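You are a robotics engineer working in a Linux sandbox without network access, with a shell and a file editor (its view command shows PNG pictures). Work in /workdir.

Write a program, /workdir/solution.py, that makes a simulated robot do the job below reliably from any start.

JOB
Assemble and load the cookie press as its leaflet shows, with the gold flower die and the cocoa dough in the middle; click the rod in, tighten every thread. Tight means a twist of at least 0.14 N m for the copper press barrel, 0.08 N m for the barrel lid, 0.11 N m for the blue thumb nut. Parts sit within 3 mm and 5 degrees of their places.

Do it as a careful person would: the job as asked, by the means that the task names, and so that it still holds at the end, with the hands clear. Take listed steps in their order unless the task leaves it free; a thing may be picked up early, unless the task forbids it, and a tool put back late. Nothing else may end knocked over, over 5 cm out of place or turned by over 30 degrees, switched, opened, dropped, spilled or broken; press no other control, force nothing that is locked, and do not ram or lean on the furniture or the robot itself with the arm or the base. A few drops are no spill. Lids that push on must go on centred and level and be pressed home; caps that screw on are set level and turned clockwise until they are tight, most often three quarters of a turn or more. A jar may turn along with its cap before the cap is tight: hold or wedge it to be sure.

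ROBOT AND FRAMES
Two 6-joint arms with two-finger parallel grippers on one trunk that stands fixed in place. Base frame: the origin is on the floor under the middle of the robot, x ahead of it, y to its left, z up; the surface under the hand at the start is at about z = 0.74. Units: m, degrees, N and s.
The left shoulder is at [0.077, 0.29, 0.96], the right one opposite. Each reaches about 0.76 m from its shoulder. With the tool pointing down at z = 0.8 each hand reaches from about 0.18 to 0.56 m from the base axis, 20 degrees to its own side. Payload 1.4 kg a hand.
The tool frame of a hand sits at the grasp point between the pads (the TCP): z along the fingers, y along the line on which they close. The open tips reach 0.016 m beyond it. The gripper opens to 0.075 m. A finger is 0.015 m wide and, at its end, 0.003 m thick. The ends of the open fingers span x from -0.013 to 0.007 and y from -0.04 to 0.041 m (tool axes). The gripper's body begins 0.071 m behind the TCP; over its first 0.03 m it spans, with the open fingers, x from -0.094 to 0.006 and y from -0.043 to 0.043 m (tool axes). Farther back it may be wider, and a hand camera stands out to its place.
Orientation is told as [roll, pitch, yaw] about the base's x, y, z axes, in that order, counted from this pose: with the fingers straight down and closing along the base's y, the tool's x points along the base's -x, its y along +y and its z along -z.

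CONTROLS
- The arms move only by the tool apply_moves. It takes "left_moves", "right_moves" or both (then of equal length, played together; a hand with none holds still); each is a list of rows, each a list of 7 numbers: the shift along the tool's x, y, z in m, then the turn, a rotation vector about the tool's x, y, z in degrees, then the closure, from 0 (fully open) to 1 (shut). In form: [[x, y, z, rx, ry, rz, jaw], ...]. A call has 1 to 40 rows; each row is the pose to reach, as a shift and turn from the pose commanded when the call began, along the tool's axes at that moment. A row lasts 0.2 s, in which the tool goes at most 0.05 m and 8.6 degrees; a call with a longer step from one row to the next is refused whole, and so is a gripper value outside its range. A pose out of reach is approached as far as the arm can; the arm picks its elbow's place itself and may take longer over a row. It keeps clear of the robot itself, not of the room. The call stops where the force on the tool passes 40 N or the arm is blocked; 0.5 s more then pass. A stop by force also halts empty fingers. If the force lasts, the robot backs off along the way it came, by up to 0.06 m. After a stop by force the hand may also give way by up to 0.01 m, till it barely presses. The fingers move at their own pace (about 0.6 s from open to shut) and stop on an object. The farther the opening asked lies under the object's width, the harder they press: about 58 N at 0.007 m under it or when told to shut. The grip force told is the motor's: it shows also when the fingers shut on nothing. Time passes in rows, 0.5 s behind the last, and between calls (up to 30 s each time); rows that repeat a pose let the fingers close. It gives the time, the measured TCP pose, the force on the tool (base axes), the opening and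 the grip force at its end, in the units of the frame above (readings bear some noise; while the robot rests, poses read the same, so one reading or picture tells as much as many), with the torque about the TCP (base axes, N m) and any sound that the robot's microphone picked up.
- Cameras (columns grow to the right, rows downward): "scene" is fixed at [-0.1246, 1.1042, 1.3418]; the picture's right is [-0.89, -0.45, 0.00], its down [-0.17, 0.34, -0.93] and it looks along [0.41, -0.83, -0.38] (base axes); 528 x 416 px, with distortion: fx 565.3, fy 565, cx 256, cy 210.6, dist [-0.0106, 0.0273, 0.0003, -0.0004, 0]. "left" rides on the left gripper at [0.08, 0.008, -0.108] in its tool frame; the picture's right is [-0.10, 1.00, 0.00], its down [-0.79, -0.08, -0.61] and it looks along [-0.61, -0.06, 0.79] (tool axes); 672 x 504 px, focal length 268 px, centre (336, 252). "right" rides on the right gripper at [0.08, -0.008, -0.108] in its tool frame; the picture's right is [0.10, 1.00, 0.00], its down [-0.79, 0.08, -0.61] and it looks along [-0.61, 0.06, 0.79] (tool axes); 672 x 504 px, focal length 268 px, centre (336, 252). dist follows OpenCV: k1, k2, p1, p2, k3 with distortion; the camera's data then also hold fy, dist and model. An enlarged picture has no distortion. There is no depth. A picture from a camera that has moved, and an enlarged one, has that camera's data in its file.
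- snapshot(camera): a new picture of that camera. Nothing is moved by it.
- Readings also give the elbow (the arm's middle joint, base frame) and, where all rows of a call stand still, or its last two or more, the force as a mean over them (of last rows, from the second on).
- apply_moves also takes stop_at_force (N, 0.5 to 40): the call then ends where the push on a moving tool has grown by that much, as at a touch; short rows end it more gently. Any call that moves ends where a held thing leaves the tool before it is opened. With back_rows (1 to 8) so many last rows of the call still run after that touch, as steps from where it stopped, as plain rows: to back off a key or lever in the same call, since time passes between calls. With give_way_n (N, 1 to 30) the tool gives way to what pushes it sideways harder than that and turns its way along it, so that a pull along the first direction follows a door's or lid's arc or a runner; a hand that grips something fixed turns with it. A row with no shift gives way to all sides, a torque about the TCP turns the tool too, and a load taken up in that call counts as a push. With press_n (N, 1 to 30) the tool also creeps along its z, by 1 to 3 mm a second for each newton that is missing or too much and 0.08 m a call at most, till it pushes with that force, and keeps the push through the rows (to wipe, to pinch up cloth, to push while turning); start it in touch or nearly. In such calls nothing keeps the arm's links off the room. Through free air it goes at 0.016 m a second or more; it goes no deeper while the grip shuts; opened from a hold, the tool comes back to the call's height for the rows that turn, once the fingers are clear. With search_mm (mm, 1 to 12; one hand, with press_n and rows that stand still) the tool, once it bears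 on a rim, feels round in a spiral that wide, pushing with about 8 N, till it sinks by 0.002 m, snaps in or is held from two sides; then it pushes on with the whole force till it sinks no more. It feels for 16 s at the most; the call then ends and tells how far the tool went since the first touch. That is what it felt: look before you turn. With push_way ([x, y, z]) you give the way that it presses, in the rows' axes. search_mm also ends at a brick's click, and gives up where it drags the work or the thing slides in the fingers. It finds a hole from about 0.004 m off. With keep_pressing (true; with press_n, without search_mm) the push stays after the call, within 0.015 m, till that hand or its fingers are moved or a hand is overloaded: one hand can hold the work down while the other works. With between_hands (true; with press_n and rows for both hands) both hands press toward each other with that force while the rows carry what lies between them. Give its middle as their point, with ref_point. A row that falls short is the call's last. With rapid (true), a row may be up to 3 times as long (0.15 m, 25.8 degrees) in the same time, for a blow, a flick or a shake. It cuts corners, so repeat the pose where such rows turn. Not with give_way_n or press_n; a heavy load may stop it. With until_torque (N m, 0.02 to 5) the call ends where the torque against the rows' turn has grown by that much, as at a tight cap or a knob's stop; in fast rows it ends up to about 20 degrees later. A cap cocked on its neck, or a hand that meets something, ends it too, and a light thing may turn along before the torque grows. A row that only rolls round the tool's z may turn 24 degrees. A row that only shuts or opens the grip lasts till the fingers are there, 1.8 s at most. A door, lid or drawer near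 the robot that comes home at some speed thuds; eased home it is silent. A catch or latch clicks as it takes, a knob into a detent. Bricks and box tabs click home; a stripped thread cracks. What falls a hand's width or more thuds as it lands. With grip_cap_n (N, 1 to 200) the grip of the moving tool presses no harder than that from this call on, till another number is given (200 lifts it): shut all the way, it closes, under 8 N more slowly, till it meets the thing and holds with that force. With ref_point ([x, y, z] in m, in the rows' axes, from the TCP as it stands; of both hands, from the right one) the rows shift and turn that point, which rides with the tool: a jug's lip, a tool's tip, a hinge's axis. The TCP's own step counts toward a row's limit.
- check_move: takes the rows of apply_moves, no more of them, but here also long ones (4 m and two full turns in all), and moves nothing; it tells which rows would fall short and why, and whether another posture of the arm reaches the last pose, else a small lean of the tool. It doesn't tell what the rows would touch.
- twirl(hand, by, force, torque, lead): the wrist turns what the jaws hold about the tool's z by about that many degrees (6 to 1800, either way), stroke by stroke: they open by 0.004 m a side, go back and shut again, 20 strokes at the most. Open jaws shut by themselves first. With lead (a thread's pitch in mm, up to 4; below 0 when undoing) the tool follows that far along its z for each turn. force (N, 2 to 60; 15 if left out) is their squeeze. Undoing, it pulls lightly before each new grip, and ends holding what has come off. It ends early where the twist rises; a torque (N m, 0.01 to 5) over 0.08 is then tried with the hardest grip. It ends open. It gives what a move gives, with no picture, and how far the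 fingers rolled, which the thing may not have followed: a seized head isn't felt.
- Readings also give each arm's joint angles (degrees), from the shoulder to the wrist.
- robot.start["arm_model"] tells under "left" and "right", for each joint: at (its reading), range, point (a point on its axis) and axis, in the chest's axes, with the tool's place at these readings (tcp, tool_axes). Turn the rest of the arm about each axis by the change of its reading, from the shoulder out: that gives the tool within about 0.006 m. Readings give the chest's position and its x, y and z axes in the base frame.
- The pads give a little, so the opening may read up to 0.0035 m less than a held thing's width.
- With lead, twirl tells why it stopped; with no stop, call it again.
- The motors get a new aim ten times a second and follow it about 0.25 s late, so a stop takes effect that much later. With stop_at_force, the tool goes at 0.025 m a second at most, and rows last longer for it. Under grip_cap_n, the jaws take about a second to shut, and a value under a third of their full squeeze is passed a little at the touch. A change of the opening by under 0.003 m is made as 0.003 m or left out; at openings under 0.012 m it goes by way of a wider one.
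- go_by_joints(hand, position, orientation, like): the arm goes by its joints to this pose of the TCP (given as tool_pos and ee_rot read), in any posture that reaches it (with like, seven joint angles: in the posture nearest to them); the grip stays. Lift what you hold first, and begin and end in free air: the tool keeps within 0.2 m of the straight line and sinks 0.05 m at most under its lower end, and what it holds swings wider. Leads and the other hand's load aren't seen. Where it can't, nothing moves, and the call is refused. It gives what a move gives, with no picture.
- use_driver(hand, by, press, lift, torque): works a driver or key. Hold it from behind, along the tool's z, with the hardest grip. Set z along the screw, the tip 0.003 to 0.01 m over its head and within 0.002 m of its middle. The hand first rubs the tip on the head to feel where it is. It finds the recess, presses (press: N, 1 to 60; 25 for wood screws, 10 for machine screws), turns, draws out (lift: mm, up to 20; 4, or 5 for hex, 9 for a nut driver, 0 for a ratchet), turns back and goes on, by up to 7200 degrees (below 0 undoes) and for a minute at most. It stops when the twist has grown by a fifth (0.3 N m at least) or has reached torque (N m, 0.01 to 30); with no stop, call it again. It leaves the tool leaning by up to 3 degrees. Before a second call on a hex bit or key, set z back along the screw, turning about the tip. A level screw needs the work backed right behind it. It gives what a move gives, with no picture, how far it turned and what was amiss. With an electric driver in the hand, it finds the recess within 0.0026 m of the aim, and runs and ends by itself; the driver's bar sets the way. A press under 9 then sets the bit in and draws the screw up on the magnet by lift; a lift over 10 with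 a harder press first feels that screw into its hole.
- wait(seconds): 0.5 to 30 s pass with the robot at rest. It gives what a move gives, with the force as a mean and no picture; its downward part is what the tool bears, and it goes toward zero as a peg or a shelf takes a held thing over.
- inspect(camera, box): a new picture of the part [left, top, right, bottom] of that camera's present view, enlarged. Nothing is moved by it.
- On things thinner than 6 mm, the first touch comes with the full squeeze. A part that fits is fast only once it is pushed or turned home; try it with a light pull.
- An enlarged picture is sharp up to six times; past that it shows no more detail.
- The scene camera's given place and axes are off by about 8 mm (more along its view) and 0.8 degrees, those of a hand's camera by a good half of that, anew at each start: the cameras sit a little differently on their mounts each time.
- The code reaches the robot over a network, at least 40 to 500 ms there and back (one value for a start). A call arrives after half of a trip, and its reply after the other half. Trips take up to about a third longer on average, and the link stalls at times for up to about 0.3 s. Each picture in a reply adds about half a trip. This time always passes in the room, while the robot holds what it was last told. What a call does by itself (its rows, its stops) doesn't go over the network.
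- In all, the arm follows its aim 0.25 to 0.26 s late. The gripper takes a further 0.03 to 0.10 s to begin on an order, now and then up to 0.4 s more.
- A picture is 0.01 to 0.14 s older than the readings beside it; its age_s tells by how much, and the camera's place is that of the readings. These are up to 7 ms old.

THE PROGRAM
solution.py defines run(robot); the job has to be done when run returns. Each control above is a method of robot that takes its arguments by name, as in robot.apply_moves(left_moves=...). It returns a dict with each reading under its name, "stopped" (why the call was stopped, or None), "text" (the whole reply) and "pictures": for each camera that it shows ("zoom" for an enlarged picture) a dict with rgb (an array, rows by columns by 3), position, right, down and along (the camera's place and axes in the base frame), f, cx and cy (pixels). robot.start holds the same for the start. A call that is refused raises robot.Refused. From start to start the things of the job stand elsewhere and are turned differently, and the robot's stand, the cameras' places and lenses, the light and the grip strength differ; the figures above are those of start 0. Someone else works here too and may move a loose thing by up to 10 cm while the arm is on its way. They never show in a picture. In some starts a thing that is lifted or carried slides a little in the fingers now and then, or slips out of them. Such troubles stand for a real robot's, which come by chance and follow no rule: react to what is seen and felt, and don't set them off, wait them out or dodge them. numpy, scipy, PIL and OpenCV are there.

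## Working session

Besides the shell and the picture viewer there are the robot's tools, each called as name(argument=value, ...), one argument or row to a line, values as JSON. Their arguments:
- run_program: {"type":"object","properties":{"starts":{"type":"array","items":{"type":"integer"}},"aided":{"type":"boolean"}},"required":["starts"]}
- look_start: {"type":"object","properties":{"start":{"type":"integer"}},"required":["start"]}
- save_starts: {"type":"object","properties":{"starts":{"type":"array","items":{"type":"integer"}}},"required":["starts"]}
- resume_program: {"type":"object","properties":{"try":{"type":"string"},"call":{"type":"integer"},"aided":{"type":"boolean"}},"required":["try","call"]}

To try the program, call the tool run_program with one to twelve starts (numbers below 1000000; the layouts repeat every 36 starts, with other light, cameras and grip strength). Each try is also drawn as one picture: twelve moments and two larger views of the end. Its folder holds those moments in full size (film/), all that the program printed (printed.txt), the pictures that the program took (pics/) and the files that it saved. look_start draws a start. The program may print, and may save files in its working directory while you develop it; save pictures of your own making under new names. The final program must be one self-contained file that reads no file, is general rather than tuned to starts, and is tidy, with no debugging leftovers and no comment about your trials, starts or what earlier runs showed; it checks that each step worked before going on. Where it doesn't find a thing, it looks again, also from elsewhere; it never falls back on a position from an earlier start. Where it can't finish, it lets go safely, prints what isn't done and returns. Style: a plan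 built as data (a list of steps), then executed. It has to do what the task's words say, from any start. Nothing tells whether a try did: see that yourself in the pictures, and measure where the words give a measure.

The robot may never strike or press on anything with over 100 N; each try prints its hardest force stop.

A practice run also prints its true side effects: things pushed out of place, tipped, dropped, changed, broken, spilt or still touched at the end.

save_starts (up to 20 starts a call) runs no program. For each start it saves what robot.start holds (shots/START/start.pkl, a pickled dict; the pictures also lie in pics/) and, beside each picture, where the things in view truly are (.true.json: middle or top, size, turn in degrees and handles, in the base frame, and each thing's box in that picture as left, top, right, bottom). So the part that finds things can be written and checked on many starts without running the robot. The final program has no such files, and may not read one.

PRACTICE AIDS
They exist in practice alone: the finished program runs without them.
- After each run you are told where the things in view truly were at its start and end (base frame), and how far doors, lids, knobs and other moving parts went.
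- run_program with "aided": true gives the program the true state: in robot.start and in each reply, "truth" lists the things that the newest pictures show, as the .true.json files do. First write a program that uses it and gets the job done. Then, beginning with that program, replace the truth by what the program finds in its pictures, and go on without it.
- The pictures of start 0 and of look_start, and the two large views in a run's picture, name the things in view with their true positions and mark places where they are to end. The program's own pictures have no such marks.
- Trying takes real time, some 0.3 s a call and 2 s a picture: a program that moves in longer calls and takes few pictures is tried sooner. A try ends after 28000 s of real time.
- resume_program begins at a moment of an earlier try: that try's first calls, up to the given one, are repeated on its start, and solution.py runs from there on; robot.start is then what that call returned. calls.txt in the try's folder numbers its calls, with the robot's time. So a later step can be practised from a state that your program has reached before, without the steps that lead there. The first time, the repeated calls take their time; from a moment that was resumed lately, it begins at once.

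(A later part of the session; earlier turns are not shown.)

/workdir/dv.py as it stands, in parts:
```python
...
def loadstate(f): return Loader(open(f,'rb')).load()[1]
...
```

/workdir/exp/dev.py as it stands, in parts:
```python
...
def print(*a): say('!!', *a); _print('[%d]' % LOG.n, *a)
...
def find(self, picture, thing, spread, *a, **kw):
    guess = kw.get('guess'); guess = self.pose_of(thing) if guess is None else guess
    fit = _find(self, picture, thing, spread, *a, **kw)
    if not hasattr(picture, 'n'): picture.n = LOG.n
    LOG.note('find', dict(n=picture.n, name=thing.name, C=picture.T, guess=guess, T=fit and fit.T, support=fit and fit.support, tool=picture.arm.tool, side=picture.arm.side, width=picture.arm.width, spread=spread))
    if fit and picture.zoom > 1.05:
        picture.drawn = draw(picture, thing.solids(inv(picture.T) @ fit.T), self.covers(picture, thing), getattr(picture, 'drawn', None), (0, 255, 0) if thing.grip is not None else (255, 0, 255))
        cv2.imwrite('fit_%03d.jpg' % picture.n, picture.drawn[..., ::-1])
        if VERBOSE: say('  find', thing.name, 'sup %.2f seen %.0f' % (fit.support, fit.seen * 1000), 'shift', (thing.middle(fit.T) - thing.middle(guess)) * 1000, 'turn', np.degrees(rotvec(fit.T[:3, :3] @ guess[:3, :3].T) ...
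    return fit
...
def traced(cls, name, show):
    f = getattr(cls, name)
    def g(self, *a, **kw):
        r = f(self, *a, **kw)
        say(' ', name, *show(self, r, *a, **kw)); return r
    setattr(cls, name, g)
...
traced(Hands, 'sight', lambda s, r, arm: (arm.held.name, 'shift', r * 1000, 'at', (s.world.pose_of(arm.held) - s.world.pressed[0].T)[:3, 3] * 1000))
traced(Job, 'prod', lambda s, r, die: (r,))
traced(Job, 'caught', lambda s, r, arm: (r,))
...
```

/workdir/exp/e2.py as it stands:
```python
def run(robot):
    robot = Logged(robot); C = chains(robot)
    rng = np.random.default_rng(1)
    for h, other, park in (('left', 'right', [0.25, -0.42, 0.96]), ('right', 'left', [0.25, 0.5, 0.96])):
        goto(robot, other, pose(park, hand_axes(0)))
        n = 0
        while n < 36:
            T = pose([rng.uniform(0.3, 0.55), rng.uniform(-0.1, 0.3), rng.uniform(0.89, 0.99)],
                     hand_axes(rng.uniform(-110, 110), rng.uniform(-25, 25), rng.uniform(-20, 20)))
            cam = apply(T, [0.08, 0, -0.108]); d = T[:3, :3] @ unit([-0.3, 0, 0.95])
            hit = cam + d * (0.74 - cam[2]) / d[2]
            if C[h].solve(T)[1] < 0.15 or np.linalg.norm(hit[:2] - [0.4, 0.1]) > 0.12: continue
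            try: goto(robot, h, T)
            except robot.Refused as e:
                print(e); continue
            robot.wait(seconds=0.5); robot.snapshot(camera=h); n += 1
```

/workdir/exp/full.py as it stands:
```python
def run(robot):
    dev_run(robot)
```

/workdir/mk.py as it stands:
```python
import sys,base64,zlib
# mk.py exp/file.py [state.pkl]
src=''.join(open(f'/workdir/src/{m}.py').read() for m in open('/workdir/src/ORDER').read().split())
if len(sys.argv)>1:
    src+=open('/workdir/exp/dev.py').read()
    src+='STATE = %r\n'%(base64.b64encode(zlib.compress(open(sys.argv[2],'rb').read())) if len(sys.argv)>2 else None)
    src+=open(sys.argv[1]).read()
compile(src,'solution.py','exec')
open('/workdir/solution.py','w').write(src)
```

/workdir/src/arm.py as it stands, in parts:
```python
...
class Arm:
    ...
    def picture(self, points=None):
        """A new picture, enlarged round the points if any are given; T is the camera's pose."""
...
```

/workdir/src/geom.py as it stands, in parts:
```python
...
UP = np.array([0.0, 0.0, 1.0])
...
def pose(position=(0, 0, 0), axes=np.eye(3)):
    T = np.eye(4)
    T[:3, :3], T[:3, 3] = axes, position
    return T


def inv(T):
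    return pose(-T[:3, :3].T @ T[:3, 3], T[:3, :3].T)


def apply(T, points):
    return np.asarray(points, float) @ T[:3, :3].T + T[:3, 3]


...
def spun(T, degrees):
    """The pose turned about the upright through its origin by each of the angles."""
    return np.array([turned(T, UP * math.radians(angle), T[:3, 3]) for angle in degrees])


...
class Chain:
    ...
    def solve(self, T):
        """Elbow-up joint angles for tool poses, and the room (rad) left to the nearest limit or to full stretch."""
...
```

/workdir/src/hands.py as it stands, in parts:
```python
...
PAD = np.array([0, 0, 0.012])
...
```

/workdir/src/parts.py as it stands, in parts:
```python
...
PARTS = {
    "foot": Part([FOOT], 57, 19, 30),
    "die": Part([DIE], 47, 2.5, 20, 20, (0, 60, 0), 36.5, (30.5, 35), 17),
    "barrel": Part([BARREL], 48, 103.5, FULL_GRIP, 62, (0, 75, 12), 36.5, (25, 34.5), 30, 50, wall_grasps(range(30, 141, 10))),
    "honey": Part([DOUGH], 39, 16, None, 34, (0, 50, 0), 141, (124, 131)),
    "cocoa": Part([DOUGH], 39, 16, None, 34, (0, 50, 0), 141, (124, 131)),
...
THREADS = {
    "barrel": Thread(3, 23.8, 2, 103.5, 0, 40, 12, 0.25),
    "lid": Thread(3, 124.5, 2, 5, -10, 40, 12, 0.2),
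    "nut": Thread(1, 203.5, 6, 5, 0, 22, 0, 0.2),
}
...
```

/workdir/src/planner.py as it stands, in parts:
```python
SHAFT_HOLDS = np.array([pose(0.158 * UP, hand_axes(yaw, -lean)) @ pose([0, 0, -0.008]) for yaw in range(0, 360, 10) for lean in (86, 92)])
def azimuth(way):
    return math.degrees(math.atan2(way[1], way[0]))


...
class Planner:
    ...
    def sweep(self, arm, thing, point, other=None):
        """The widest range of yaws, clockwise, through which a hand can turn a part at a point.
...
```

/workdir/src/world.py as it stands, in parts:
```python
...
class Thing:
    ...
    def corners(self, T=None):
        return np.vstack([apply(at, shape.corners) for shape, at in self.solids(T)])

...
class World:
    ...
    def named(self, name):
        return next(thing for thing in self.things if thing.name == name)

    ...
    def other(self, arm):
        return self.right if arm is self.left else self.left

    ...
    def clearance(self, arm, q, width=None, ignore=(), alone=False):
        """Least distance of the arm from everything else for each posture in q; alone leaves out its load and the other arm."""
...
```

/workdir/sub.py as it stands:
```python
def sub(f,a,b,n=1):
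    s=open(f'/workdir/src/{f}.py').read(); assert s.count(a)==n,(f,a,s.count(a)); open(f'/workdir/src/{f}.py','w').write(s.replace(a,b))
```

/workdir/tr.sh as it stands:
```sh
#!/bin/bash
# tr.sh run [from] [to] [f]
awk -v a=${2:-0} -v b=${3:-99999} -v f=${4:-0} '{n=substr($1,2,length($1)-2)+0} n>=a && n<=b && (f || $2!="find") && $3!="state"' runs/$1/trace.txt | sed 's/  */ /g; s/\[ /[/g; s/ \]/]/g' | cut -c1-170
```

```bash
cd /workdir && python3 - <<'E'
s=open('exp/dev.py').read()
s=s.replace("    if fit and picture.zoom > 1.05:\n","    if fit and picture.zoom > 1.05 and not (kw.get('only') or len(a) > 3):\n")
s=s.replace("traced(Job, 'prod'","traced(Hands, 'feel_rod', lambda s, r, arm, picture: ('pad at %.1f' % (apply(inv(arm.held.grip), PAD)[2] * 1000),))\ntraced(Job, 'prod'")
open('exp/dev.py','w').write(s)
E
cp -r src src_078 && python3 mk.py exp/full.py; df -h /workdir | tail -1; free -m | head -2; nproc
```

```text
/dev/vda        252G  2.3G   79G   3% /
               total        used        free      shared  buff/cache   available
Mem:            3984         339        3449          13         424        3645
2
```

run_program(
  starts=[31,32,33,34,35,37,38,39],
)

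```text
start 31: the program ran to its end; ended at 1362 s after 910 calls; force stops 0; side effects: none; picture: runs/078_start31/film.png
truly, at the start (base frame, m): cookie press foot middle [0.496, 0.261, 0.756], turned -103.0 degrees; flower die middle [0.468, 0.426, 0.763], turned -100.0 degrees; honey dough round middle [0.471, 0.008, 0.759], turned -92.0 degrees; cocoa dough round middle [0.41, 0.045, 0.759], turned -92.0 degrees; honey dough round middle [0.408, -0.026, 0.759], turned -92.0 degrees; press piston middle [0.652, 0.381, 0.753], turned -20.0 degrees; press handle middle [0.623, -0.002, 0.746], turned 15.0 degrees; copper press barrel middle [0.637, 0.283, 0.765], turned 16.0 degrees; piston rod middle [0.645, 0.111, 0.795], turned -111.0 degrees; barrel lid middle [0.33, 0.29, 0.751], turned 41.0 degrees; blue thumb nut middle [0.421, 0.145, 0.748], turned 102.0 degrees; dough plate middle [0.43, 0.009, 0.746], turned -92.0 degrees; star die middle [0.389, 0.439, 0.763], turned -100.0 degrees; die holder middle [0.468, 0.426, 0.75], turned -100.0 degrees; ribbon die middle [0.546, 0.412, 0.763], turned -100.0 degrees; rod holder middle [0.645, 0.111, 0.756], turned -111.0 degrees
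truly, at the end (base frame, m): cookie press foot middle [0.366, 0.297, 0.756], turned -105.0 degrees; flower die middle [0.366, 0.296, 0.76], turned -120.0 degrees; honey dough round middle [0.365, 0.298, 0.833], turned -167.0 degrees; press piston middle [0.366, 0.298, 0.861], turned -22.0 degrees; press handle middle [0.366, 0.298, 0.937], turned -2.0 degrees; copper press barrel middle [0.366, 0.297, 0.82], turned -85.0 degrees; piston rod middle [0.366, 0.298, 0.906], turned -92.0 degrees; barrel lid middle [0.366, 0.297, 0.876], turned 42.0 degrees; blue thumb nut middle [0.366, 0.298, 0.952], turned 144.0 degrees; star die middle [0.389, 0.439, 0.763], turned -100.0 degrees; die holder middle [0.468, 0.426, 0.75], turned -100.0 degrees; ribbon die middle [0.546, 0.412, 0.763], turned -100.0 degrees
[910] done t 1362 real 2170

start 32: the program ran to its end; ended at 1082 s after 774 calls; force stops 0; side effects: none; picture: runs/078_start32/film.png
truly, at the start (base frame, m): cookie press foot middle [0.475, 0.19, 0.756], turned -22.0 degrees; flower die middle [0.396, 0.397, 0.763], turned -95.0 degrees; honey dough round middle [0.454, -0.029, 0.759], turned -96.0 degrees; cocoa dough round middle [0.397, 0.013, 0.759], turned -96.0 degrees; honey dough round middle [0.389, -0.057, 0.759], turned -96.0 degrees; press piston middle [0.295, 0.107, 0.753], turned -165.0 degrees; press handle middle [0.589, 0.132, 0.746], turned 25.0 degrees; copper press barrel middle [0.536, 0.303, 0.765], turned -6.0 degrees; piston rod middle [0.555, 0.032, 0.795], turned -73.0 degrees; barrel lid middle [0.366, 0.126, 0.751], turned -178.0 degrees; blue thumb nut middle [0.337, 0.257, 0.748], turned -166.0 degrees; star die middle [0.316, 0.403, 0.763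], turned -95.0 degrees; die holder middle [0.396, 0.397, 0.75], turned -95.0 degrees; ribbon die middle [0.476, 0.39, 0.763], turned -95.0 degrees; rod holder middle [0.555, 0.032, 0.756], turned -73.0 degrees; dough plate middle [0.413, -0.024, 0.746], turned -96.0 degrees
truly, at the end (base frame, m): cookie press foot middle [0.358, 0.315, 0.756], turned -68.0 degrees; flower die middle [0.358, 0.315, 0.76], turned -107.0 degrees; honey dough round middle [0.359, 0.315, 0.833], turned -54.0 degrees; press piston middle [0.358, 0.315, 0.861], turned -133.0 degrees; press handle middle [0.358, 0.315, 0.937], turned -57.0 degrees; copper press barrel middle [0.358, 0.315, 0.82], turned 91.0 degrees; piston rod middle [0.358, 0.315, 0.906], turned -57.0 degrees; barrel lid middle [0.358, 0.315, 0.876], turned -150.0 degrees; blue thumb nut middle [0.358, 0.315, 0.952], turned -165.0 degrees; star die middle [0.316, 0.403, 0.763], turned -95.0 degrees; die holder middle [0.396, 0.397, 0.75], turned -95.0 degrees; ribbon die middle [0.476, 0.39, 0.763], turned -95.0 degrees; sugar flower middle [0.545, 0.605, 0.762], turned 0.0 degrees; sugar flower middle [0.545, 0.695, 0.762], turned 0.0 degrees; pick holder middle [0.545, 0.695, 0.752], turned -90.0 degrees
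[53] stand foot: the nut is not where it was
[774] done t 1082 real 1619

start 33: the program ran to its end; ended at 1553 s after 914 calls; force stops 0; side effects: none; picture: runs/078_start33/film.png
truly, at the start (base frame, m): cookie press foot middle [0.351, 0.092, 0.756], turned 58.0 degrees; flower die middle [0.446, 0.294, 0.763], turned -99.0 degrees; honey dough round middle [0.375, -0.093, 0.759], turned -104.0 degrees; cocoa dough round middle [0.324, -0.044, 0.759], turned -104.0 degrees; honey dough round middle [0.307, -0.113, 0.759], turned -104.0 degrees; press piston middle [0.403, 0.413, 0.753], turned 157.0 degrees; press handle middle [0.54, -0.118, 0.746], turned -63.0 degrees; copper press barrel middle [0.494, 0.134, 0.765], turned 76.0 degrees; piston rod middle [0.483, 0.014, 0.795], turned -88.0 degrees; barrel lid middle [0.267, 0.204, 0.751], turned -120.0 degrees; blue thumb nut middle [0.276, 0.333, 0.748], turned -126.0 degrees; star die middle [0.367, 0.307, 0.763], turned -99.0 degrees; dough plate middle [0.335, -0.083, 0.746], turned -104.0 degrees; die holder middle [0.446, 0.294, 0.75], turned -99.0 degrees; ribbon die middle [0.524, 0.281, 0.763], turned -99.0 degrees; rod holder middle [0.483, 0.014, 0.756], turned -88.0 degrees
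truly, at the end (base frame, m): cookie press foot middle [0.371, 0.221, 0.756], turned 27.0 degrees; flower die middle [0.37, 0.222, 0.76], turned -115.0 degrees; press piston middle [0.372, 0.222, 0.861], turned 125.0 degrees; press handle middle [0.372, 0.222, 0.937], turned 179.0 degrees; copper press barrel middle [0.371, 0.221, 0.82], turned 51.0 degrees; piston rod middle [0.372, 0.222, 0.906], turned 179.0 degrees; barrel lid middle [0.371, 0.221, 0.876], turned -76.0 degrees; blue thumb nut middle [0.372, 0.221, 0.952], turned -160.0 degrees; star die middle [0.367, 0.307, 0.763], turned -99.0 degrees; die holder middle [0.446, 0.294, 0.75], turned -99.0 degrees; sugar bee middle [0.495, 0.51, 0.764], turned 0.0 degrees; sugar flower middle [0.495, 0.555, 0.762], turned 0.0 degrees; ribbon die middle [0.524, 0.281, 0.763], turned -99.0 degrees; sugar bee middle [0.495, 0.6, 0.764], turned 0.0 degrees; sugar flower middle [0.495, 0.645, 0.762], turned 0.0 degrees; pick holder middle [0.495, 0.645, 0.752], turned -90.0 degrees
[122] insert barrel: the barrel cannot be put in as it is held
[914] done t 1553 real 2301

start 34: the program ran to its end; ended at 1051 s after 700 calls; force stops 0; side effects: none; picture: runs/078_start34/film.png
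truly, at the start (base frame, m): cookie press foot middle [0.527, 0.114, 0.756], turned -171.0 degrees; flower die middle [0.507, 0.366, 0.763], turned -95.0 degrees; honey dough round middle [0.517, -0.075, 0.759], turned -88.0 degrees; cocoa dough round middle [0.455, -0.041, 0.759], turned -88.0 degrees; honey dough round middle [0.457, -0.112, 0.759], turned -88.0 degrees; press piston middle [0.37, 0.227, 0.753], turned 0.0 degrees; press handle middle [0.559, -0.198, 0.746], turned -177.0 degrees; copper press barrel middle [0.677, 0.142, 0.765], turned 27.0 degrees; piston rod middle [0.667, -0.017, 0.795], turned -61.0 degrees; barrel lid middle [0.652, 0.258, 0.751], turned 142.0 degrees; blue thumb nut middle [0.504, 0.281, 0.748], turned -85.0 degrees; dough plate middle [0.476, -0.076, 0.746], turned -88.0 degrees; star die middle [0.428, 0.373, 0.763], turned -95.0 degrees; die holder middle [0.507, 0.366, 0.75], turned -95.0 degrees; ribbon die middle [0.587, 0.358, 0.763], turned -95.0 degrees; rod holder middle [0.667, -0.017, 0.756], turned -61.0 degrees
truly, at the end (base frame, m): cookie press foot middle [0.408, 0.237, 0.756], turned -156.0 degrees; flower die middle [0.409, 0.237, 0.76], turned -73.0 degrees; honey dough round middle [0.408, 0.237, 0.775], turned -57.0 degrees; cocoa dough round middle [0.407, 0.236, 0.804], turned -57.0 degrees; honey dough round middle [0.408, 0.237, 0.834], turned -57.0 degrees; press piston middle [0.408, 0.237, 0.861], turned 16.0 degrees; press handle middle [0.559, -0.198, 0.746], turned -177.0 degrees; copper press barrel middle [0.408, 0.237, 0.82], turned 67.0 degrees; piston rod middle [0.408, 0.237, 0.906], turned -27.0 degrees; barrel lid middle [0.408, 0.237, 0.876], turned 127.0 degrees; blue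 thumb nut middle [0.504, 0.281, 0.748], turned -85.0 degrees; star die middle [0.428, 0.373, 0.763], turned -95.0 degrees; die holder middle [0.507, 0.366, 0.75], turned -95.0 degrees; ribbon die middle [0.587, 0.358, 0.763], turned -95.0 degrees; sugar bee middle [0.645, 0.51, 0.764], turned 0.0 degrees; dough plate middle [0.476, -0.076, 0.746], turned -88.0 degrees
[679] align rod: the other hand cannot reach the rod
[683] align rod: the other hand cannot reach the rod
[687] align rod: the other hand cannot reach the rod
[691] align rod: the other hand cannot reach the rod
[695] align rod: the other hand cannot reach the rod
[699] align rod: the other hand cannot reach the rod
[700] Not done from align rod

start 35: the program ran to its end; ended at 1417 s after 967 calls; force stops 0; side effects: none; picture: runs/078_start35/film.png
truly, at the start (base frame, m): cookie press foot middle [0.543, 0.049, 0.756], turned -77.0 degrees; flower die middle [0.356, 0.296, 0.763], turned -113.0 degrees; honey dough round middle [0.347, -0.078, 0.759], turned -82.0 degrees; cocoa dough round middle [0.281, -0.051, 0.759], turned -82.0 degrees; honey dough round middle [0.291, -0.122, 0.759], turned -82.0 degrees; press piston middle [0.556, 0.286, 0.753], turned -101.0 degrees; press handle middle [0.428, -0.093, 0.746], turned 90.0 degrees; copper press barrel middle [0.552, 0.199, 0.765], turned -172.0 degrees; piston rod middle [0.407, 0.08, 0.795], turned -88.0 degrees; barrel lid middle [0.291, 0.171, 0.751], turned 85.0 degrees; blue thumb nut middle [0.296, 0.102, 0.748], turned -89.0 degrees; dough plate middle [0.306, -0.084, 0.746], turned -82.0 degrees; star die middle [0.282, 0.327, 0.763], turned -113.0 degrees; rod holder middle [0.407, 0.08, 0.756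], turned -88.0 degrees; die holder middle [0.356, 0.296, 0.75], turned -113.0 degrees; sugar bee middle [0.495, 0.51, 0.764], turned 0.0 degrees
truly, at the end (base frame, m): cookie press foot middle [0.326, 0.215, 0.756], turned -16.0 degrees; press piston middle [0.327, 0.215, 0.861], turned -158.0 degrees; press handle middle [0.327, 0.215, 0.937], turned 158.0 degrees; copper press barrel middle [0.326, 0.215, 0.82], turned 74.0 degrees; piston rod middle [0.327, 0.215, 0.906], turned -112.0 degrees; barrel lid middle [0.326, 0.215, 0.876], turned 99.0 degrees; blue thumb nut middle [0.327, 0.215, 0.952], turned -87.0 degrees; star die middle [0.282, 0.327, 0.763], turned -113.0 degrees; die holder middle [0.356, 0.296, 0.75], turned -113.0 degrees; ribbon die middle [0.43, 0.265, 0.763], turned -113.0 degrees; sugar bee middle [0.495, 0.51, 0.764], turned 0.0 degrees; sugar flower middle [0.495, 0.555, 0.762], turned 0.0 degrees; sugar bee middle [0.495, 0.6, 0.764], turned 0.0 degrees; dough plate middle [0.306, -0.084, 0.746], turned -82.0 degrees; sugar flower middle [0.495, 0.645, 0.762], turned 0.0 degrees; pick holder middle [0.495, 0.645, 0.752], turned -90.0 degrees
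[371] insert piston: the piston is not where it was
[967] done t 1417 real 2297

start 37: the program ran to its end; ended at 1346 s after 1038 calls; force stops 0; side effects: none; picture: runs/078_start37/film.png
truly, at the start (base frame, m): cookie press foot middle [0.667, 0.067, 0.756], turned 80.0 degrees; flower die middle [0.442, 0.259, 0.763], turned -92.0 degrees; honey dough round middle [0.484, -0.145, 0.759], turned -99.0 degrees; cocoa dough round middle [0.428, -0.1, 0.759], turned -99.0 degrees; honey dough round middle [0.417, -0.17, 0.759], turned -99.0 degrees; press piston middle [0.497, 0.131, 0.753], turned -121.0 degrees; press handle middle [0.467, 0.026, 0.746], turned -175.0 degrees; copper press barrel middle [0.646, 0.234, 0.765], turned -56.0 degrees; piston rod middle [0.595, -0.054, 0.795], turned -67.0 degrees; barrel lid middle [0.465, 0.346, 0.751], turned -107.0 degrees; blue thumb nut middle [0.43, 0.099, 0.748], turned -132.0 degrees; dough plate middle [0.443, -0.138, 0.746], turned -99.0 degrees; star die middle [0.362, 0.262, 0.763], turned -92.0 degrees; die holder middle [0.442, 0.259, 0.75], turned -92.0 degrees; ribbon die middle [0.522, 0.257, 0.763], turned -92.0 degrees; rod holder middle [0.595, -0.054, 0.756], turned -67.0 degrees
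truly, at the end (base frame, m): cookie press foot middle [0.366, 0.171, 0.756], turned 65.0 degrees; flower die middle [0.365, 0.17, 0.76], turned -137.0 degrees; press piston middle [0.366, 0.172, 0.861], turned -167.0 degrees; press handle middle [0.366, 0.172, 0.937], turned 135.0 degrees; copper press barrel middle [0.366, 0.171, 0.82], turned -46.0 degrees; piston rod middle [0.366, 0.172, 0.906], turned -44.0 degrees; barrel lid middle [0.366, 0.171, 0.876], turned -122.0 degrees; blue thumb nut middle [0.366, 0.172, 0.952], turned -165.0 degrees; star die middle [0.362, 0.262, 0.763], turned -92.0 degrees; die holder middle [0.442, 0.259, 0.75], turned -92.0 degrees; ribbon die middle [0.522, 0.257, 0.763], turned -92.0 degrees; sugar bee middle [0.595, 0.46, 0.764], turned 0.0 degrees; dough plate middle [0.443, -0.138, 0.746], turned -99.0 degrees; sugar flower middle [0.595, 0.505, 0.762], turned 0.0 degrees; sugar bee middle [0.595, 0.55, 0.764], turned 0.0 degrees; sugar flower middle [0.595, 0.595, 0.762], turned 0.0 degrees
[108] insert barrel: the barrel is not where it was
[119] insert barrel: the barrel lies the other way round
[1038] done t 1346 real 2079

start 38: the program ran to its end; ended at 1256 s after 913 calls; force stops 0; side effects: none; picture: runs/078_start38/film.png
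truly, at the start (base frame, m): cookie press foot middle [0.445, 0.074, 0.756], turned -89.0 degrees; flower die middle [0.484, 0.31, 0.763], turned -93.0 degrees; honey dough round middle [0.467, -0.103, 0.759], turned -87.0 degrees; cocoa dough round middle [0.403, -0.071, 0.759], turned -87.0 degrees; honey dough round middle [0.407, -0.142, 0.759], turned -87.0 degrees; press piston middle [0.693, 0.267, 0.753], turned 150.0 degrees; press handle middle [0.695, -0.088, 0.746], turned 159.0 degrees; copper press barrel middle [0.492, 0.422, 0.765], turned 141.0 degrees; piston rod middle [0.618, 0.035, 0.795], turned -93.0 degrees; barrel lid middle [0.579, 0.228, 0.751], turned -5.0 degrees; blue thumb nut middle [0.347, 0.026, 0.748], turned -75.0 degrees; dough plate middle [0.426, -0.106, 0.746], turned -87.0 degrees; star die middle [0.404, 0.314, 0.763], turned -93.0 degrees; die holder middle [0.484, 0.31, 0.75], turned -93.0 degrees; sugar bee middle [0.595, 0.51, 0.764], turned 0.0 degrees; ribbon die middle [0.564, 0.306, 0.763], turned -93.0 degrees
truly, at the end (base frame, m): cookie press foot middle [0.368, 0.224, 0.756], turned -88.0 degrees; flower die middle [0.368, 0.224, 0.76], turned -100.0 degrees; honey dough round middle [0.367, 0.225, 0.833], turned -64.0 degrees; press piston middle [0.369, 0.224, 0.861], turned 117.0 degrees; press handle middle [0.369, 0.225, 0.937], turned 158.0 degrees; copper press barrel middle [0.368, 0.224, 0.82], turned 153.0 degrees; piston rod middle [0.369, 0.224, 0.906], turned -112.0 degrees; barrel lid middle [0.368, 0.224, 0.876], turned 23.0 degrees; blue thumb nut middle [0.369, 0.224, 0.952], turned -62.0 degrees; star die middle [0.404, 0.314, 0.763], turned -93.0 degrees; die holder middle [0.484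, 0.31, 0.75], turned -93.0 degrees; ribbon die middle [0.564, 0.306, 0.763], turned -93.0 degrees; sugar bee middle [0.595, 0.51, 0.764], turned 0.0 degrees; dough plate middle [0.426, -0.106, 0.746], turned -87.0 degrees; sugar flower middle [0.595, 0.555, 0.762], turned 0.0 degrees; sugar bee middle [0.595, 0.6, 0.764], turned 0.0 degrees
[128] insert barrel: the left arm was stopped: stopped in row 7 (left hand): the held thing left the tool; the commanded pose is now the measured one
[913] done t 1256 real 1930

start 39: the program ran to its end; ended at 1179 s after 872 calls; force stops 0; side effects: none; picture: runs/078_start39/film.png
truly, at the start (base frame, m): cookie press foot middle [0.469, 0.137, 0.756], turned 152.0 degrees; flower die middle [0.485, 0.322, 0.763], turned -90.0 degrees; honey dough round middle [0.497, -0.088, 0.759], turned -91.0 degrees; cocoa dough round middle [0.436, -0.051, 0.759], turned -91.0 degrees; honey dough round middle [0.435, -0.122, 0.759], turned -91.0 degrees; press piston middle [0.423, 0.422, 0.753], turned -57.0 degrees; press handle middle [0.675, 0.021, 0.746], turned 65.0 degrees; copper press barrel middle [0.598, 0.19, 0.765], turned -47.0 degrees; piston rod middle [0.588, -0.041, 0.795], turned -88.0 degrees; barrel lid middle [0.37, 0.24, 0.751], turned 87.0 degrees; blue thumb nut middle [0.482, 0.036, 0.748], turned 32.0 degrees; dough plate middle [0.456, -0.087, 0.746], turned -91.0 degrees; star die middle [0.405, 0.322, 0.763], turned -90.0 degrees; die holder middle [0.485, 0.322, 0.75], turned -90.0 degrees; rod holder middle [0.588, -0.041, 0.756], turned -88.0 degrees; ribbon die middle [0.565, 0.322, 0.763], turned -90.0 degrees
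truly, at the end (base frame, m): cookie press foot middle [0.361, 0.145, 0.756], turned 150.0 degrees; flower die middle [0.361, 0.146, 0.76], turned -128.0 degrees; honey dough round middle [0.361, 0.145, 0.833], turned -63.0 degrees; cocoa dough round middle [0.362, 0.146, 0.804], turned -79.0 degrees; honey dough round middle [0.362, 0.146, 0.775], turned -141.0 degrees; press piston middle [0.361, 0.145, 0.861], turned -110.0 degrees; press handle middle [0.362, 0.145, 0.937], turned -69.0 degrees; copper press barrel middle [0.361, 0.145, 0.82], turned 61.0 degrees; piston rod middle [0.361, 0.145, 0.906], turned -69.0 degrees; barrel lid middle [0.361, 0.145, 0.876], turned 26.0 degrees; blue thumb nut middle [0.361, 0.145, 0.952], turned 14.0 degrees; star die middle [0.405, 0.322, 0.763], turned -90.0 degrees; die holder middle [0.485, 0.322, 0.75], turned -90.0 degrees; ribbon die middle [0.565, 0.322, 0.763], turned -90.0 degrees; sugar bee middle [0.595, 0.51, 0.764], turned 0.0 degrees; sugar flower middle [0.595, 0.555, 0.762], turned 0.0 degrees
[53] stand foot: the foot is not where it was
[240] insert honey: the left arm was stopped: stopped in row 16 (left hand): the held thing left the tool; the commanded pose is now the measured one
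[872] done t 1179 real 1768
```

```bash
cd /workdir && grep -h "choose_site" runs/078_start3*/trace.txt; ./tr.sh 078_start34 50 100 | head -30; ./tr.sh 078_start34 660 682 1 | head -20; cat > t66.py <<'E'
from dv import *
job=loadstate('runs/078_start34/state_13.pkl'); W=job.world; P=job.planner
print('site',P.site*1000,'foot',job.foot.T[:3,3]*1000)
h=W.other(job.worker); print('offsets',np.degrees(h.offsets),'base',h.base)
for t in W.things:
    c=t.corners(); print(t.name,c.min(0)*1000,c.max(0)*1000)
for point in (P.site,job.foot.T[:3,3]):
    tools=pose(point)@SHAFT_HOLDS
    q,room=h.chain.solve(np.stack([tools@pose([0,0,-b]) for b in (0,.02,.06)]))
    gone=[t for t in W.things if t.name in PARTS]
    for k in np.flatnonzero(room.min(0)>-0.02):
        clear=W.clearance(h,q[:,k],0.026,ignore=gone,alone=True).min()
        print(k,'az %.0f'%azimuth(tools[k,:3,2]),'room',room[:,k].round(3),'clear %.3f'%clear,len(P.sweep(job.worker,W.named('nut'),point+PARTS['nut'].rest*UP,q[0,k])),np.degrees(q[0,k]).round())
    print()
E
python3 t66.py
```

```text
[50]   choose_site left [0.38 0.29 0.74] ['lid']
[50]   choose_site left [0.36 0.3  0.74] ['nut']
[63]   choose_site left [0.35 0.32 0.74] []
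[50]   choose_site left [0.37 0.22 0.74] []
[50]   choose_site left [0.42 0.23 0.74] ['piston']
[50]   choose_site left [0.35 0.2  0.74] ['lid']
[50]   choose_site left [0.37 0.17 0.74] []
[50]   choose_site left [0.37 0.22 0.74] []
[50]   choose_site left [0.36 0.14 0.74] []
[63]   choose_site left [0.36 0.14 0.74] []
[50] == step 1 stand foot
[50] choose_site left [0.42 0.23 0.74] ['piston']
[60] take piston left cost 5.4 lean 0 w 16.7 f 22.5 grip err [1.93 0.13 -0.03] [-0.01 -0.07 0.2]
[68] lower from 6.0 to -9.0 reached 0.6 off [0.38 0.13] tilt 0.3 F [0.1 -1.1 -0.6]
[85] take foot left cost 3.3 lean 10 w 56.4 f 28.5 grip err [0.53 0.29 -1.49] [0.41 0.06 0.03]
[92] lower from 6.0 to -9.0 reached 0.2 off [-1.31 -0.68] tilt 0.3 F [-1.1 -0.4 -0.4]
[95] == step 2 insert die
[669] twist lid asked 70 screwed 717 result 0.225 tq [0.03 0.31 -0.1] F [4.3 -0.1 10.8] w 55.8
[674] find foot sup 0.86 seen 501 shift [0.24 1.14 0.76] turn [0.13 -0.2 -0.]
[675] find lid sup 0.66 seen 434 shift [-1.73 -0.4 0.41] turn [-0.38 0.35 0.]
[675] level lid 127.2 tilt 0.3
[675] == step 13 align rod
[677] find foot sup 0.76 seen 979 shift [-0.15 -1.61 2.55] turn [-0.27 -0.15 -0.]
[678] find rod sup 0.94 seen 158 shift [1.39 -0.68 -1.13] turn [-0.04 -0.05 1.03]
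[679] read_square yaw 60.8
[679] !! align rod: the other hand cannot reach the rod
[681] find foot sup 0.76 seen 994 shift [-0.13 -0.06 2.04] turn [-0.06 -0.07 0.]
[682] find rod sup 0.93 seen 157 shift [-0.05 -0.07 0.05] turn [0.07 0.09 0.06]
site [420. 228. 740.] foot [416.72 228.23 740.77]
offsets [-1.92  0.02  0.35  2.7   0.32  4.58] base [ 0.06 -0.3   0.  ]
die holder [398.56 309.38 740.  ] [640.03 397.11 752.  ]
die [393.03 205.83 759.41] [438.47 252.84 767.  ]
other die [416.68 340.68 760.  ] [463.35 386.78 766.8 ]
other die [574.98 320.37 760.  ] [621.65 366.47 766.8 ]
plate [ 389.97 -170.2   740.  ] [555.97 -12.33 751.  ]
cocoa [396.35 208.06 791.12] [434.27 247.36 821.33]
honey [397.61 210.16 761.7 ] [436.54 248.35 791.58]
honey [396.48 209.2  820.18] [435.   248.36 850.93]
foot [378.08 188.28 740.73] [455.35 268.17 887.58]
nut [501.07 256.58 740.  ] [526.27 280.54 756.8 ]
rod holder [629.58 -73.86 740.  ] [705.02   1.58 772.  ]
rod [410.68 223.66 860.69] [420.47 233.7  954.7 ]
handle [ 510.21 -225.49  740.  ] [ 598.28 -203.9   752.  ]
piston [394.17 205.91 852.08] [435.22 245.05 878.36]
clutter [636. 474. 740.] [735.75 660.   785.  ]
clutter [723. 546. 740.] [822.75 612.   785.  ]
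clutter [750. 141. 740.] [798.75 168.   785.  ]
clutter [ 771. -165.  740.] [1036.75  234.   1005.  ]
clutter [807. 543. 740.] [885.75 591.   785.  ]
0 az 0 room [0.32 0.29 0.22] clear 0.033 11 [ 70.  65.  61. -23. 160.  13.]
1 az 0 room [0.3  0.27 0.2 ] clear 0.030 11 [ 71.  69.  63. -46. 161.  -4.]
2 az 10 room [0.52 0.48 0.42] clear 0.036 11 [ 69.  59.  75. -35. 149.   8.]
3 az 10 room [0.5  0.47 0.4 ] clear 0.030 11 [ 70.  63.  76. -52. 150.  -2.]
4 az 20 room [0.72 0.69 0.63] clear 0.045 11 [ 67.  55.  85. -43. 137.   5.]
5 az 20 room [0.51 0.46 0.37] clear 0.030 11 [ 68.  58.  86. -56. 138.  -1.]
6 az 30 room [0.65 0.6  0.53] clear 0.051 11 [ 65.  51.  92. -48. 124.   4.]
7 az 30 room [0.44 0.39 0.29] clear 0.030 11 [ 65.  55.  93. -60. 125.  -1.]
8 az 40 room [0.59 0.54 0.45] clear 0.054 11 [ 62.  49.  97. -52. 111.   2.]
9 az 40 room [0.4  0.34 0.23] clear 0.030 11 [ 62.  53.  98. -63. 112.  -0.]
10 az 50 room [0.56 0.5  0.41] clear 0.061 11 [ 58.  48.  99. -53.  98.   1.]
11 az 50 room [0.37 0.31 0.19] clear 0.045 11 [ 58.  52. 101. -64.  98.   0.]
12 az 60 room [0.55 0.5  0.4 ] clear 0.038 11 [ 54.  48. 100. -54.  84.   0.]
13 az 60 room [0.36 0.3  0.18] clear 0.038 11 [ 54.  51. 101. -64.  84.   1.]
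14 az 70 room [0.57 0.52 0.43] clear 0.038 11 [ 51.  49.  97. -53.  71.  -1.]
15 az 70 room [0.38 0.32 0.2 ] clear 0.038 11 [ 51.  53.  99. -64.  71.   1.]
16 az 80 room [0.62 0.57 0.49] clear 0.038 11 [ 48.  51.  93. -50.  58.  -2.]
17 az 80 room [0.41 0.36 0.25] clear 0.038 11 [ 48.  55.  94. -62.  58.   2.]
18 az 90 room [0.69 0.65 0.58] clear 0.038 11 [ 45.  54.  86. -46.  45.  -3.]
19 az 90 room [0.46 0.41 0.32] clear 0.037 11 [ 45.  58.  87. -59.  45.   3.]
20 az 100 room [0.54 0.51 0.44] clear 0.038 11 [ 43.  59.  77. -39.  33.  -5.]
21 az 100 room [0.53 0.48 0.39] clear 0.031 11 [ 43.  63.  78. -55.  33.   4.]
22 az 110 room [0.34 0.31 0.24] clear 0.038 11 [ 42.  64.  65. -30.  22.  -8.]
23 az 110 room [0.33 0.3  0.23] clear 0.038 11 [ 41.  69.  65. -51.  21.   7.]
24 az 120 room [0.16 0.12 0.06] clear 0.038 11 [ 41.  73.  45. -10.  11. -17.]
25 az 120 room [0.15 0.11 0.05] clear 0.038 11 [ 40.  80.  45. -49.  11.  14.]
71 az -10 room [0.12 0.08 0.02] clear 0.030 11 [ 72.  80.  42. -41. 172.  -9.]

0 az 0 room [0.32 0.28 0.22] clear 0.030 11 [ 71.  65.  62. -22. 160.  13.]
1 az 0 room [0.3  0.26 0.19] clear 0.031 11 [ 71.  69.  63. -46. 161.  -4.]
2 az 10 room [0.51 0.48 0.41] clear 0.033 11 [ 69.  59.  75. -35. 149.   8.]
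3 az 10 room [0.49 0.46 0.39] clear 0.031 11 [ 70.  63.  76. -52. 150.  -2.]
4 az 20 room [0.72 0.69 0.62] clear 0.041 11 [ 68.  54.  85. -43. 137.   5.]
5 az 20 room [0.5  0.46 0.37] clear 0.031 11 [ 68.  58.  86. -56. 138.  -1.]
6 az 30 room [0.65 0.6  0.53] clear 0.052 11 [ 65.  51.  92. -48. 125.   4.]
7 az 30 room [0.44 0.39 0.28] clear 0.031 11 [ 65.  54.  94. -60. 125.  -1.]
8 az 40 room [0.59 0.54 0.45] clear 0.055 11 [ 62.  49.  97. -52. 112.   2.]
9 az 40 room [0.39 0.33 0.22] clear 0.031 11 [ 62.  52.  99. -63. 112.  -0.]
10 az 50 room [0.56 0.5  0.41] clear 0.058 11 [ 58.  48. 100. -54.  98.   1.]
11 az 50 room [0.37 0.3  0.19] clear 0.046 11 [ 59.  51. 101. -64.  99.   0.]
12 az 60 room [0.55 0.49 0.4 ] clear 0.038 11 [ 55.  48. 100. -54.  85.   0.]
13 az 60 room [0.36 0.3  0.18] clear 0.038 11 [ 55.  51. 102. -65.  85.   1.]
14 az 70 room [0.57 0.52 0.42] clear 0.038 11 [ 51.  49.  98. -53.  71.  -1.]
15 az 70 room [0.38 0.32 0.2 ] clear 0.038 11 [ 51.  52.  99. -64.  71.   1.]
16 az 80 room [0.61 0.56 0.48] clear 0.038 11 [ 48.  51.  94. -50.  58.  -2.]
17 az 80 room [0.41 0.35 0.25] clear 0.038 11 [ 48.  54.  95. -62.  58.   2.]
18 az 90 room [0.69 0.65 0.58] clear 0.038 11 [ 45.  54.  87. -46.  46.  -3.]
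19 az 90 room [0.46 0.41 0.31] clear 0.038 11 [ 45.  58.  88. -59.  45.   3.]
20 az 100 room [0.54 0.51 0.44] clear 0.038 11 [ 43.  58.  78. -40.  33.  -5.]
21 az 100 room [0.52 0.47 0.39] clear 0.032 11 [ 43.  62.  79. -56.  33.   4.]
22 az 110 room [0.35 0.31 0.24] clear 0.038 11 [ 42.  64.  66. -30.  22.  -8.]
23 az 110 room [0.34 0.3  0.23] clear 0.038 11 [ 41.  68.  66. -52.  22.   7.]
24 az 120 room [0.16 0.13 0.07] clear 0.038 11 [ 41.  72.  47. -12.  12. -16.]
25 az 120 room [0.15 0.12 0.05] clear 0.038 11 [ 41.  79.  47. -50.  11.  14.]
71 az -10 room [0.11 0.08 0.01] clear 0.031 11 [ 72.  79.  43. -41. 172.  -9.]
```

```bash
cd /workdir && cat > t67.py <<'E'
from dv import *
job=loadstate('runs/078_start34/state_13.pkl'); W=job.world; P=job.planner; arm=job.worker
print('offsets',np.degrees(arm.offsets),'base',arm.base,'low',np.degrees(arm.chain.low),'high',np.degrees(arm.chain.high))
point=job.foot.T[:3,3]+PARTS['nut'].rest*UP
yaws=azimuth(point-arm.base)+np.arange(140,-141,-20)
q,room=arm.chain.solve(spun(pose(point),yaws)@THREADS['nut'].grasp)
ign=[t for t in W.things if t.name in PARTS]
cl=W.clearance(arm,q,0.04,ignore=ign,alone=True)
for y,a,r,c in zip(yaws,q,room,cl): print('%.0f'%y,np.degrees(a).round(),'%.3f %.3f'%(r,c))
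print('far',np.linalg.norm((point-arm.base)[:2]))
E
python3 t67.py; grep -n "class Chain" -A95 src/geom.py | sed -n 30,100p
```

```text
offsets [ 1.59  0.59 -1.57 -1.18 -1.23 -0.39] base [0.06 0.3  0.  ] low [-146.41  -87.41    0.43  -89.18    0.77 -118.39] high [174.59 118.59 173.43  86.82 176.77 117.61]
129 [  7.  13.  92.  75.  90. 136.] -0.314 0.150
109 [  5.  16.  88.  76.  90. 114.] 0.062 0.171
89 [ 5. 20. 83. 77. 90. 93.] 0.169 0.194
69 [ 5. 23. 78. 79. 90. 74.] 0.145 0.198
49 [ 6. 27. 73. 80. 90. 55.] 0.118 0.205
29 [ 8. 30. 69. 81. 90. 36.] 0.093 0.209
9 [10. 32. 66. 82. 90. 18.] 0.076 0.209
-11 [12. 32. 65. 83. 90.  0.] 0.069 0.209
-31 [ 14.  32.  66.  83.  90. -17.] 0.075 0.209
-51 [ 16.  30.  69.  82.  90. -35.] 0.092 0.204
-71 [ 18.  27.  73.  80.  90. -54.] 0.116 0.198
-91 [ 19.  24.  78.  79.  90. -73.] 0.143 0.192
-111 [ 19.  20.  83.  77.  90. -92.] 0.167 0.168
-131 [  18.   16.   88.   76.   90. -113.] 0.094 0.150
-151 [  17.   14.   91.   75.   90. -134.] -0.281 0.150
far 0.36376755203226097
135-            out.append(T)
136-        return np.stack(out, -3)
137-
138-    def forward(self, q):
139-        return self.links(q)[..., 5, :, :] @ self.tool
140-
141-    def solve(self, T):
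142-        """Elbow-up joint angles for tool poses, and the room (rad) left to the nearest limit or to full stretch."""
143-        D = np.asarray(T) @ inv(self.tool)
144-        a, p = self.axes, self.points
145-        wrist = D[..., :3, :3] @ self.wrist + D[..., :3, 3]
146-        d1 = angle_about(a[0], self.wrist - p[0], wrist - p[0])
147-        back = turns_about(a[0], -d1)
148-        R = back @ D[..., :3, :3]
149-        wrist = (back @ (wrist - p[0])[..., None])[..., 0] + p[0]
150-        roll_axis = R @ a[5]
151-        side = np.cross(a[4], a[5]) @ a[1]
152-        d5 = (np.arcsin(np.clip(roll_axis @ a[1], -1, 1)) - math.asin(a[5] @ a[1])) * np.sign(side)
153-        R5 = turns_about(a[4], d5)
154-        pitch = angle_about(a[1], R5 @ a[5], roll_axis)
155-        Rp = turns_about(a[1], pitch)
156-        d6 = angle_about(a[5], a[4], np.swapaxes(Rp @ R5, -1, -2) @ R @ a[4])
157-        reach = wrist - Rp @ (self.wrist - p[3]) - p[1]
158-        flat = np.eye(3) - np.outer(a[1], a[1])
159-        upper, fore = flat @ (p[2] - p[1]), flat @ (p[3] - p[2])
160-        lu, lf = np.linalg.norm(upper), np.linalg.norm(fore)
161-        cosine = (np.sum((reach @ flat) ** 2, -1) - lu ** 2 - lf ** 2) / (2 * lu * lf)
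162-        bend = angle_about(a[1], upper, fore)
163-        d3 = np.sign(bend) * np.arccos(np.clip(cosine, -1, 1)) - bend
164-        d2 = angle_about(a[1], upper + turns_about(a[1], d3) @ fore, reach)
165-        q = self.q0 + np.stack([d1, d2, d3, pitch - d2 - d3, d5, d6], -1)
166-        middle = (self.low + self.high) / 2
167-        q = middle + wrap(q - middle)
168-        return q, np.minimum(np.minimum(q - self.low, self.high - q).min(-1), 1.5 * (1 - np.abs(cosine)))
```

```bash
cd /workdir && cat > e3.py <<'E'
from sub import sub
sub('planner','def sweep(self, arm, thing, point, other=None):','def sweep(self, arm, thing, point, other=None, margin=0.002):')
sub('planner','good = (room > 0.12) & (','good = (room > 0.03 + 6 * margin) & (')
sub('planner','''        return yaws[runs == np.argmax(np.bincount(runs[good]))] if count else yaws[:0]
''','''        return yaws[runs == np.argmax(np.bincount(runs[good]))][1:-1] if count else yaws[:0]
''')
sub('planner','''q[0, k]) if clear > margin and askew < 30 else []
            if len(strokes) > 10:''','''q[0, k], margin) if clear > margin and askew < 30 else []
            if len(strokes) > 8 + 500 * margin:''')
E
python3 e3.py; ./tr.sh 078_start33 108 175 1 | cut -c1-150; echo; ./tr.sh 078_start37 100 190 | cut -c1-150
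```

```text
[108] find die sup 0.81 seen 297 shift [-0.51 0.91 1.3] turn [-0.15 0.21 -0.]
[108] in_place die True [-1.04 -0.02 18.3] tilt 0.1
[108] == step 3 insert barrel
[111] find barrel sup 0.90 seen 410 shift [2.71 2.29 1.43] turn [0.53 -0.14 -0.09]
[111] find barrel sup 0.50 seen 646 shift [3.43 3.65 1.49] turn [-0.1 0.02 -0.04]
[115] find barrel sup 0.82 seen 277 shift [1.36 -0.83 0.42] turn [0.25 -0.06 0.15]
[115] find barrel sup 0.50 seen 721 shift [1.79 -0.61 1.63] turn [-0.08 0.02 0.08]
[122] find barrel sup 0.89 seen 296 shift [-0.31 -0.44 0.03] turn [0.02 -0.01 -0.06]
[122] take barrel right cost 17.3 lean 41 w 47.3 f 57.1 grip err [-1.75 0.12 -1.5] [-0.05 0.17 0.33]
[122] !! insert barrel: the barrel cannot be put in as it is held
[125] find barrel sup 0.88 seen 298 shift [0.03 -0.03 -0.31] turn [-0.23 0.2 0.07]
[130] lower from 29.7 to 14.7 reached 25.1 off [1.13 0.62] tilt 88.9 F [-0.4 -0.5 -0.9]
[133] find barrel sup 0.88 seen 399 shift [5.47 -3.56 0.88] turn [0.31 -0.24 0.05]
[133] find barrel sup 0.46 seen 663 shift [6.54 -2.36 0.14] turn [-0.33 0.26 0.]
[136] find barrel sup 0.93 seen 389 shift [-3.78 -3.91 -0.74] turn [-0.06 0.05 0.13]
[136] find barrel sup 0.46 seen 664 shift [-2.81 -2.94 -1.15] turn [0. -0. 0.16]
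[140] find barrel sup 0.90 seen 285 shift [0.25 -0.3 -0.38] turn [0.2 -0.15 0.23]
[140] find barrel sup 0.52 seen 755 shift [0.57 -0.21 1.19] turn [-0.1 0.08 0.18]
[144] find barrel sup 0.89 seen 286 shift [0.13 0.09 0.18] turn [0.02 -0.03 -0.05]
[144] take barrel left cost 15.0 lean 39 w 47.0 f 57.2 grip err [-1. -0.02 -0.24] [0.01 -0.36 0.27]
[146] find barrel sup 0.91 seen 286 shift [-0. -0.02 0.] turn [-0. -0.05 0.01]
[147] find foot sup 0.95 seen 161 shift [-1.22 2.05 0.04] turn [-0.07 0.15 -0.]
[149] find barrel sup 0.92 seen 286 shift [-0.01 -0. -0.01] turn [0.03 -0.03 0.]
[149] find press sup 0.79 seen 279 shift [0.46 -2.74 0.77] turn [0. 0.04 -0.]
[149] find press sup 0.94 seen 84 shift [0.06 -1.97 0.44] turn [-0. -0. 0.5]
[149] find press sup 0.26 seen 87 shift [0.03 -2. 0.17] turn [-0. -0. 1.37]
[149] find press sup 0.29 seen 81 shift [-4.68 -0.75 0.06] turn [-0. 0. -2.36]
[149] find press sup 0.27 seen 85 shift [0.04 -1.95 0.08] turn [-0. -0. 0.49]
[149] sight barrel shift [0.06 -1.96 0.44] at [-0.44 4.32 41.83]
[152] find barrel sup 0.91 seen 286 shift [-0.01 -0. -0.] turn [0.01 0.03 -0.01]
[152] find press sup 0.76 seen 407 shift [0.2 0.1 0.33] turn [-0.02 0.03 -0.]
[152] find press sup 0.91 seen 73 shift [0.32 0.72 0.01] turn [0. 0. 0.49]
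[152] find press sup 0.89 seen 74 shift [0.32 0.72 0.04] turn [0. 0. -14.44]
[152] find press sup 0.30 seen 87 shift [1.9 -4.5 -0.01] turn [0. -0. 1.27]
[152] find press sup 0.36 seen 73 shift [0.21 0.71 -0.19] turn [0. 0. 3.66]
[152] sight barrel shift [0.32 0.72 0.01] at [-0.71 0.44 37.01]
[155] find barrel sup 0.91 seen 286 shift [-0. -0.01 -0.01] turn [-0.05 0.01 -0.]
[155] find press sup 0.75 seen 396 shift [0.52 0.01 0.51] turn [-0.02 0.02 -0.]
[155] find press sup 0.91 seen 74 shift [0.43 0.63 -0.01] turn [0. -0. 0.71]
[155] find press sup 0.92 seen 72 shift [0.44 0.63 0.] turn [0. 0. -14.29]
[155] find press sup 0.24 seen 87 shift [3.2 -3.69 -0.] turn [0. 0. -0.41]
[155] find press sup 0.34 seen 75 shift [0.36 0.55 0.12] turn [-0. 0. -4.68]
[155] sight barrel shift [0.43 0.63 -0.01] at [0.05 0.49 36.86]
[159] lower from 36.6 to 25.1 reached 31.5 off [-0.79 -1.62] tilt 0.5 F [-2.4 -0.5 -1.1]
[160] find barrel sup 0.89 seen 289 shift [-0.02 -0.46 -0.54] turn [0.44 0.24 -0.06]
[160] find press sup 0.76 seen 329 shift [-1.35 -1.56 1.05] turn [-0.04 0.03 0.]
[160] find press sup 0.90 seen 68 shift [-1.96 -0.97 -0.22] turn [0. 0. 4.07]
[160] find press sup 0.91 seen 68 shift [-1.97 -0.99 -0.23] turn [0. 0. -10.82]
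[160] find press sup 0.41 seen 60 shift [3.17 1.15 0.12] turn [-0. -0. 3.77]
[160] find press sup 0.36 seen 64 shift [-1.96 -0.99 -0.09] turn [0. -0. -3.7]
[160] sight barrel shift [-1.96 -0.96 -0.22] at [0.67 0.34 30.76]
[163] find foot sup 0.90 seen 210 shift [0. -1.27 1.11] turn [-0.05 0.25 0.01]
[164] find barrel sup 0.87 seen 354 shift [0.9 0.38 0.79] turn [0.26 0.37 0.]
[164] in_place barrel True [-0.59 0.62 30.8] tilt 0.5
[164] == step 4 screw barrel
[166] find foot sup 0.87 seen 433 shift [0.46 0.05 -1.21] turn [0.12 -0.45 0.]
[167] find barrel sup 0.91 seen 461 shift [-0.07 -0.16 -0.88] turn [-0.29 0.34 -0.]
[167] level barrel 29.9 tilt 0.5
[170] find barrel sup 0.94 seen 439 shift [1.17 0.11 0.46] turn [-0.07 -0.1 0.]

[100] lower from 36.4 to 30.4 reached 31.5 off [-0.34 -0.02] tilt 0.6 F [-0.3 0.1 -0.5]
[101] sight die shift [0.01 0.1 0.29] at [-0.03 -0.18 31.14]
[105] in_place die True [-0.38 -0.15 18.74] tilt 0.1
[105] == step 3 insert barrel
[108] !! insert barrel: the barrel is not where it was
[119] !! insert barrel: the barrel lies the other way round
[133] take barrel left cost 14.7 lean 41 w 47.2 f 59.9 grip err [-1.24 0.6 0.02] [0.33 -0.31 -0.17]
[140] sight barrel shift [0.19 -1.49 -0.32] at [1.26 3.08 38.13]
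[143] sight barrel shift [0.11 0.07 -0.1] at [0.47 0.27 36.57]
[147] lower from 36.5 to 25.0 reached 31.7 off [0.12 -0.23] tilt 1.0 F [-2.3 -1.4 -0.8]
[148] sight barrel shift [-0.19 -0.32 -0.17] at [0.54 1.31 31.91]
[152] in_place barrel True [0.2 0.82 31.09] tilt 0.4
[152] == step 4 screw barrel
[155] level barrel 30.7 tilt 0.0
[168] twist barrel asked 230 screwed 230 result None tq [-0.01 -0.08 -0.04] F [-1.3 1.2 2.7] w 47.0
[182] twist barrel asked 230 screwed 459 result None tq [-0.1 -0.23 -0.04] F [-1.1 1.8 4.4] w 46.9
```

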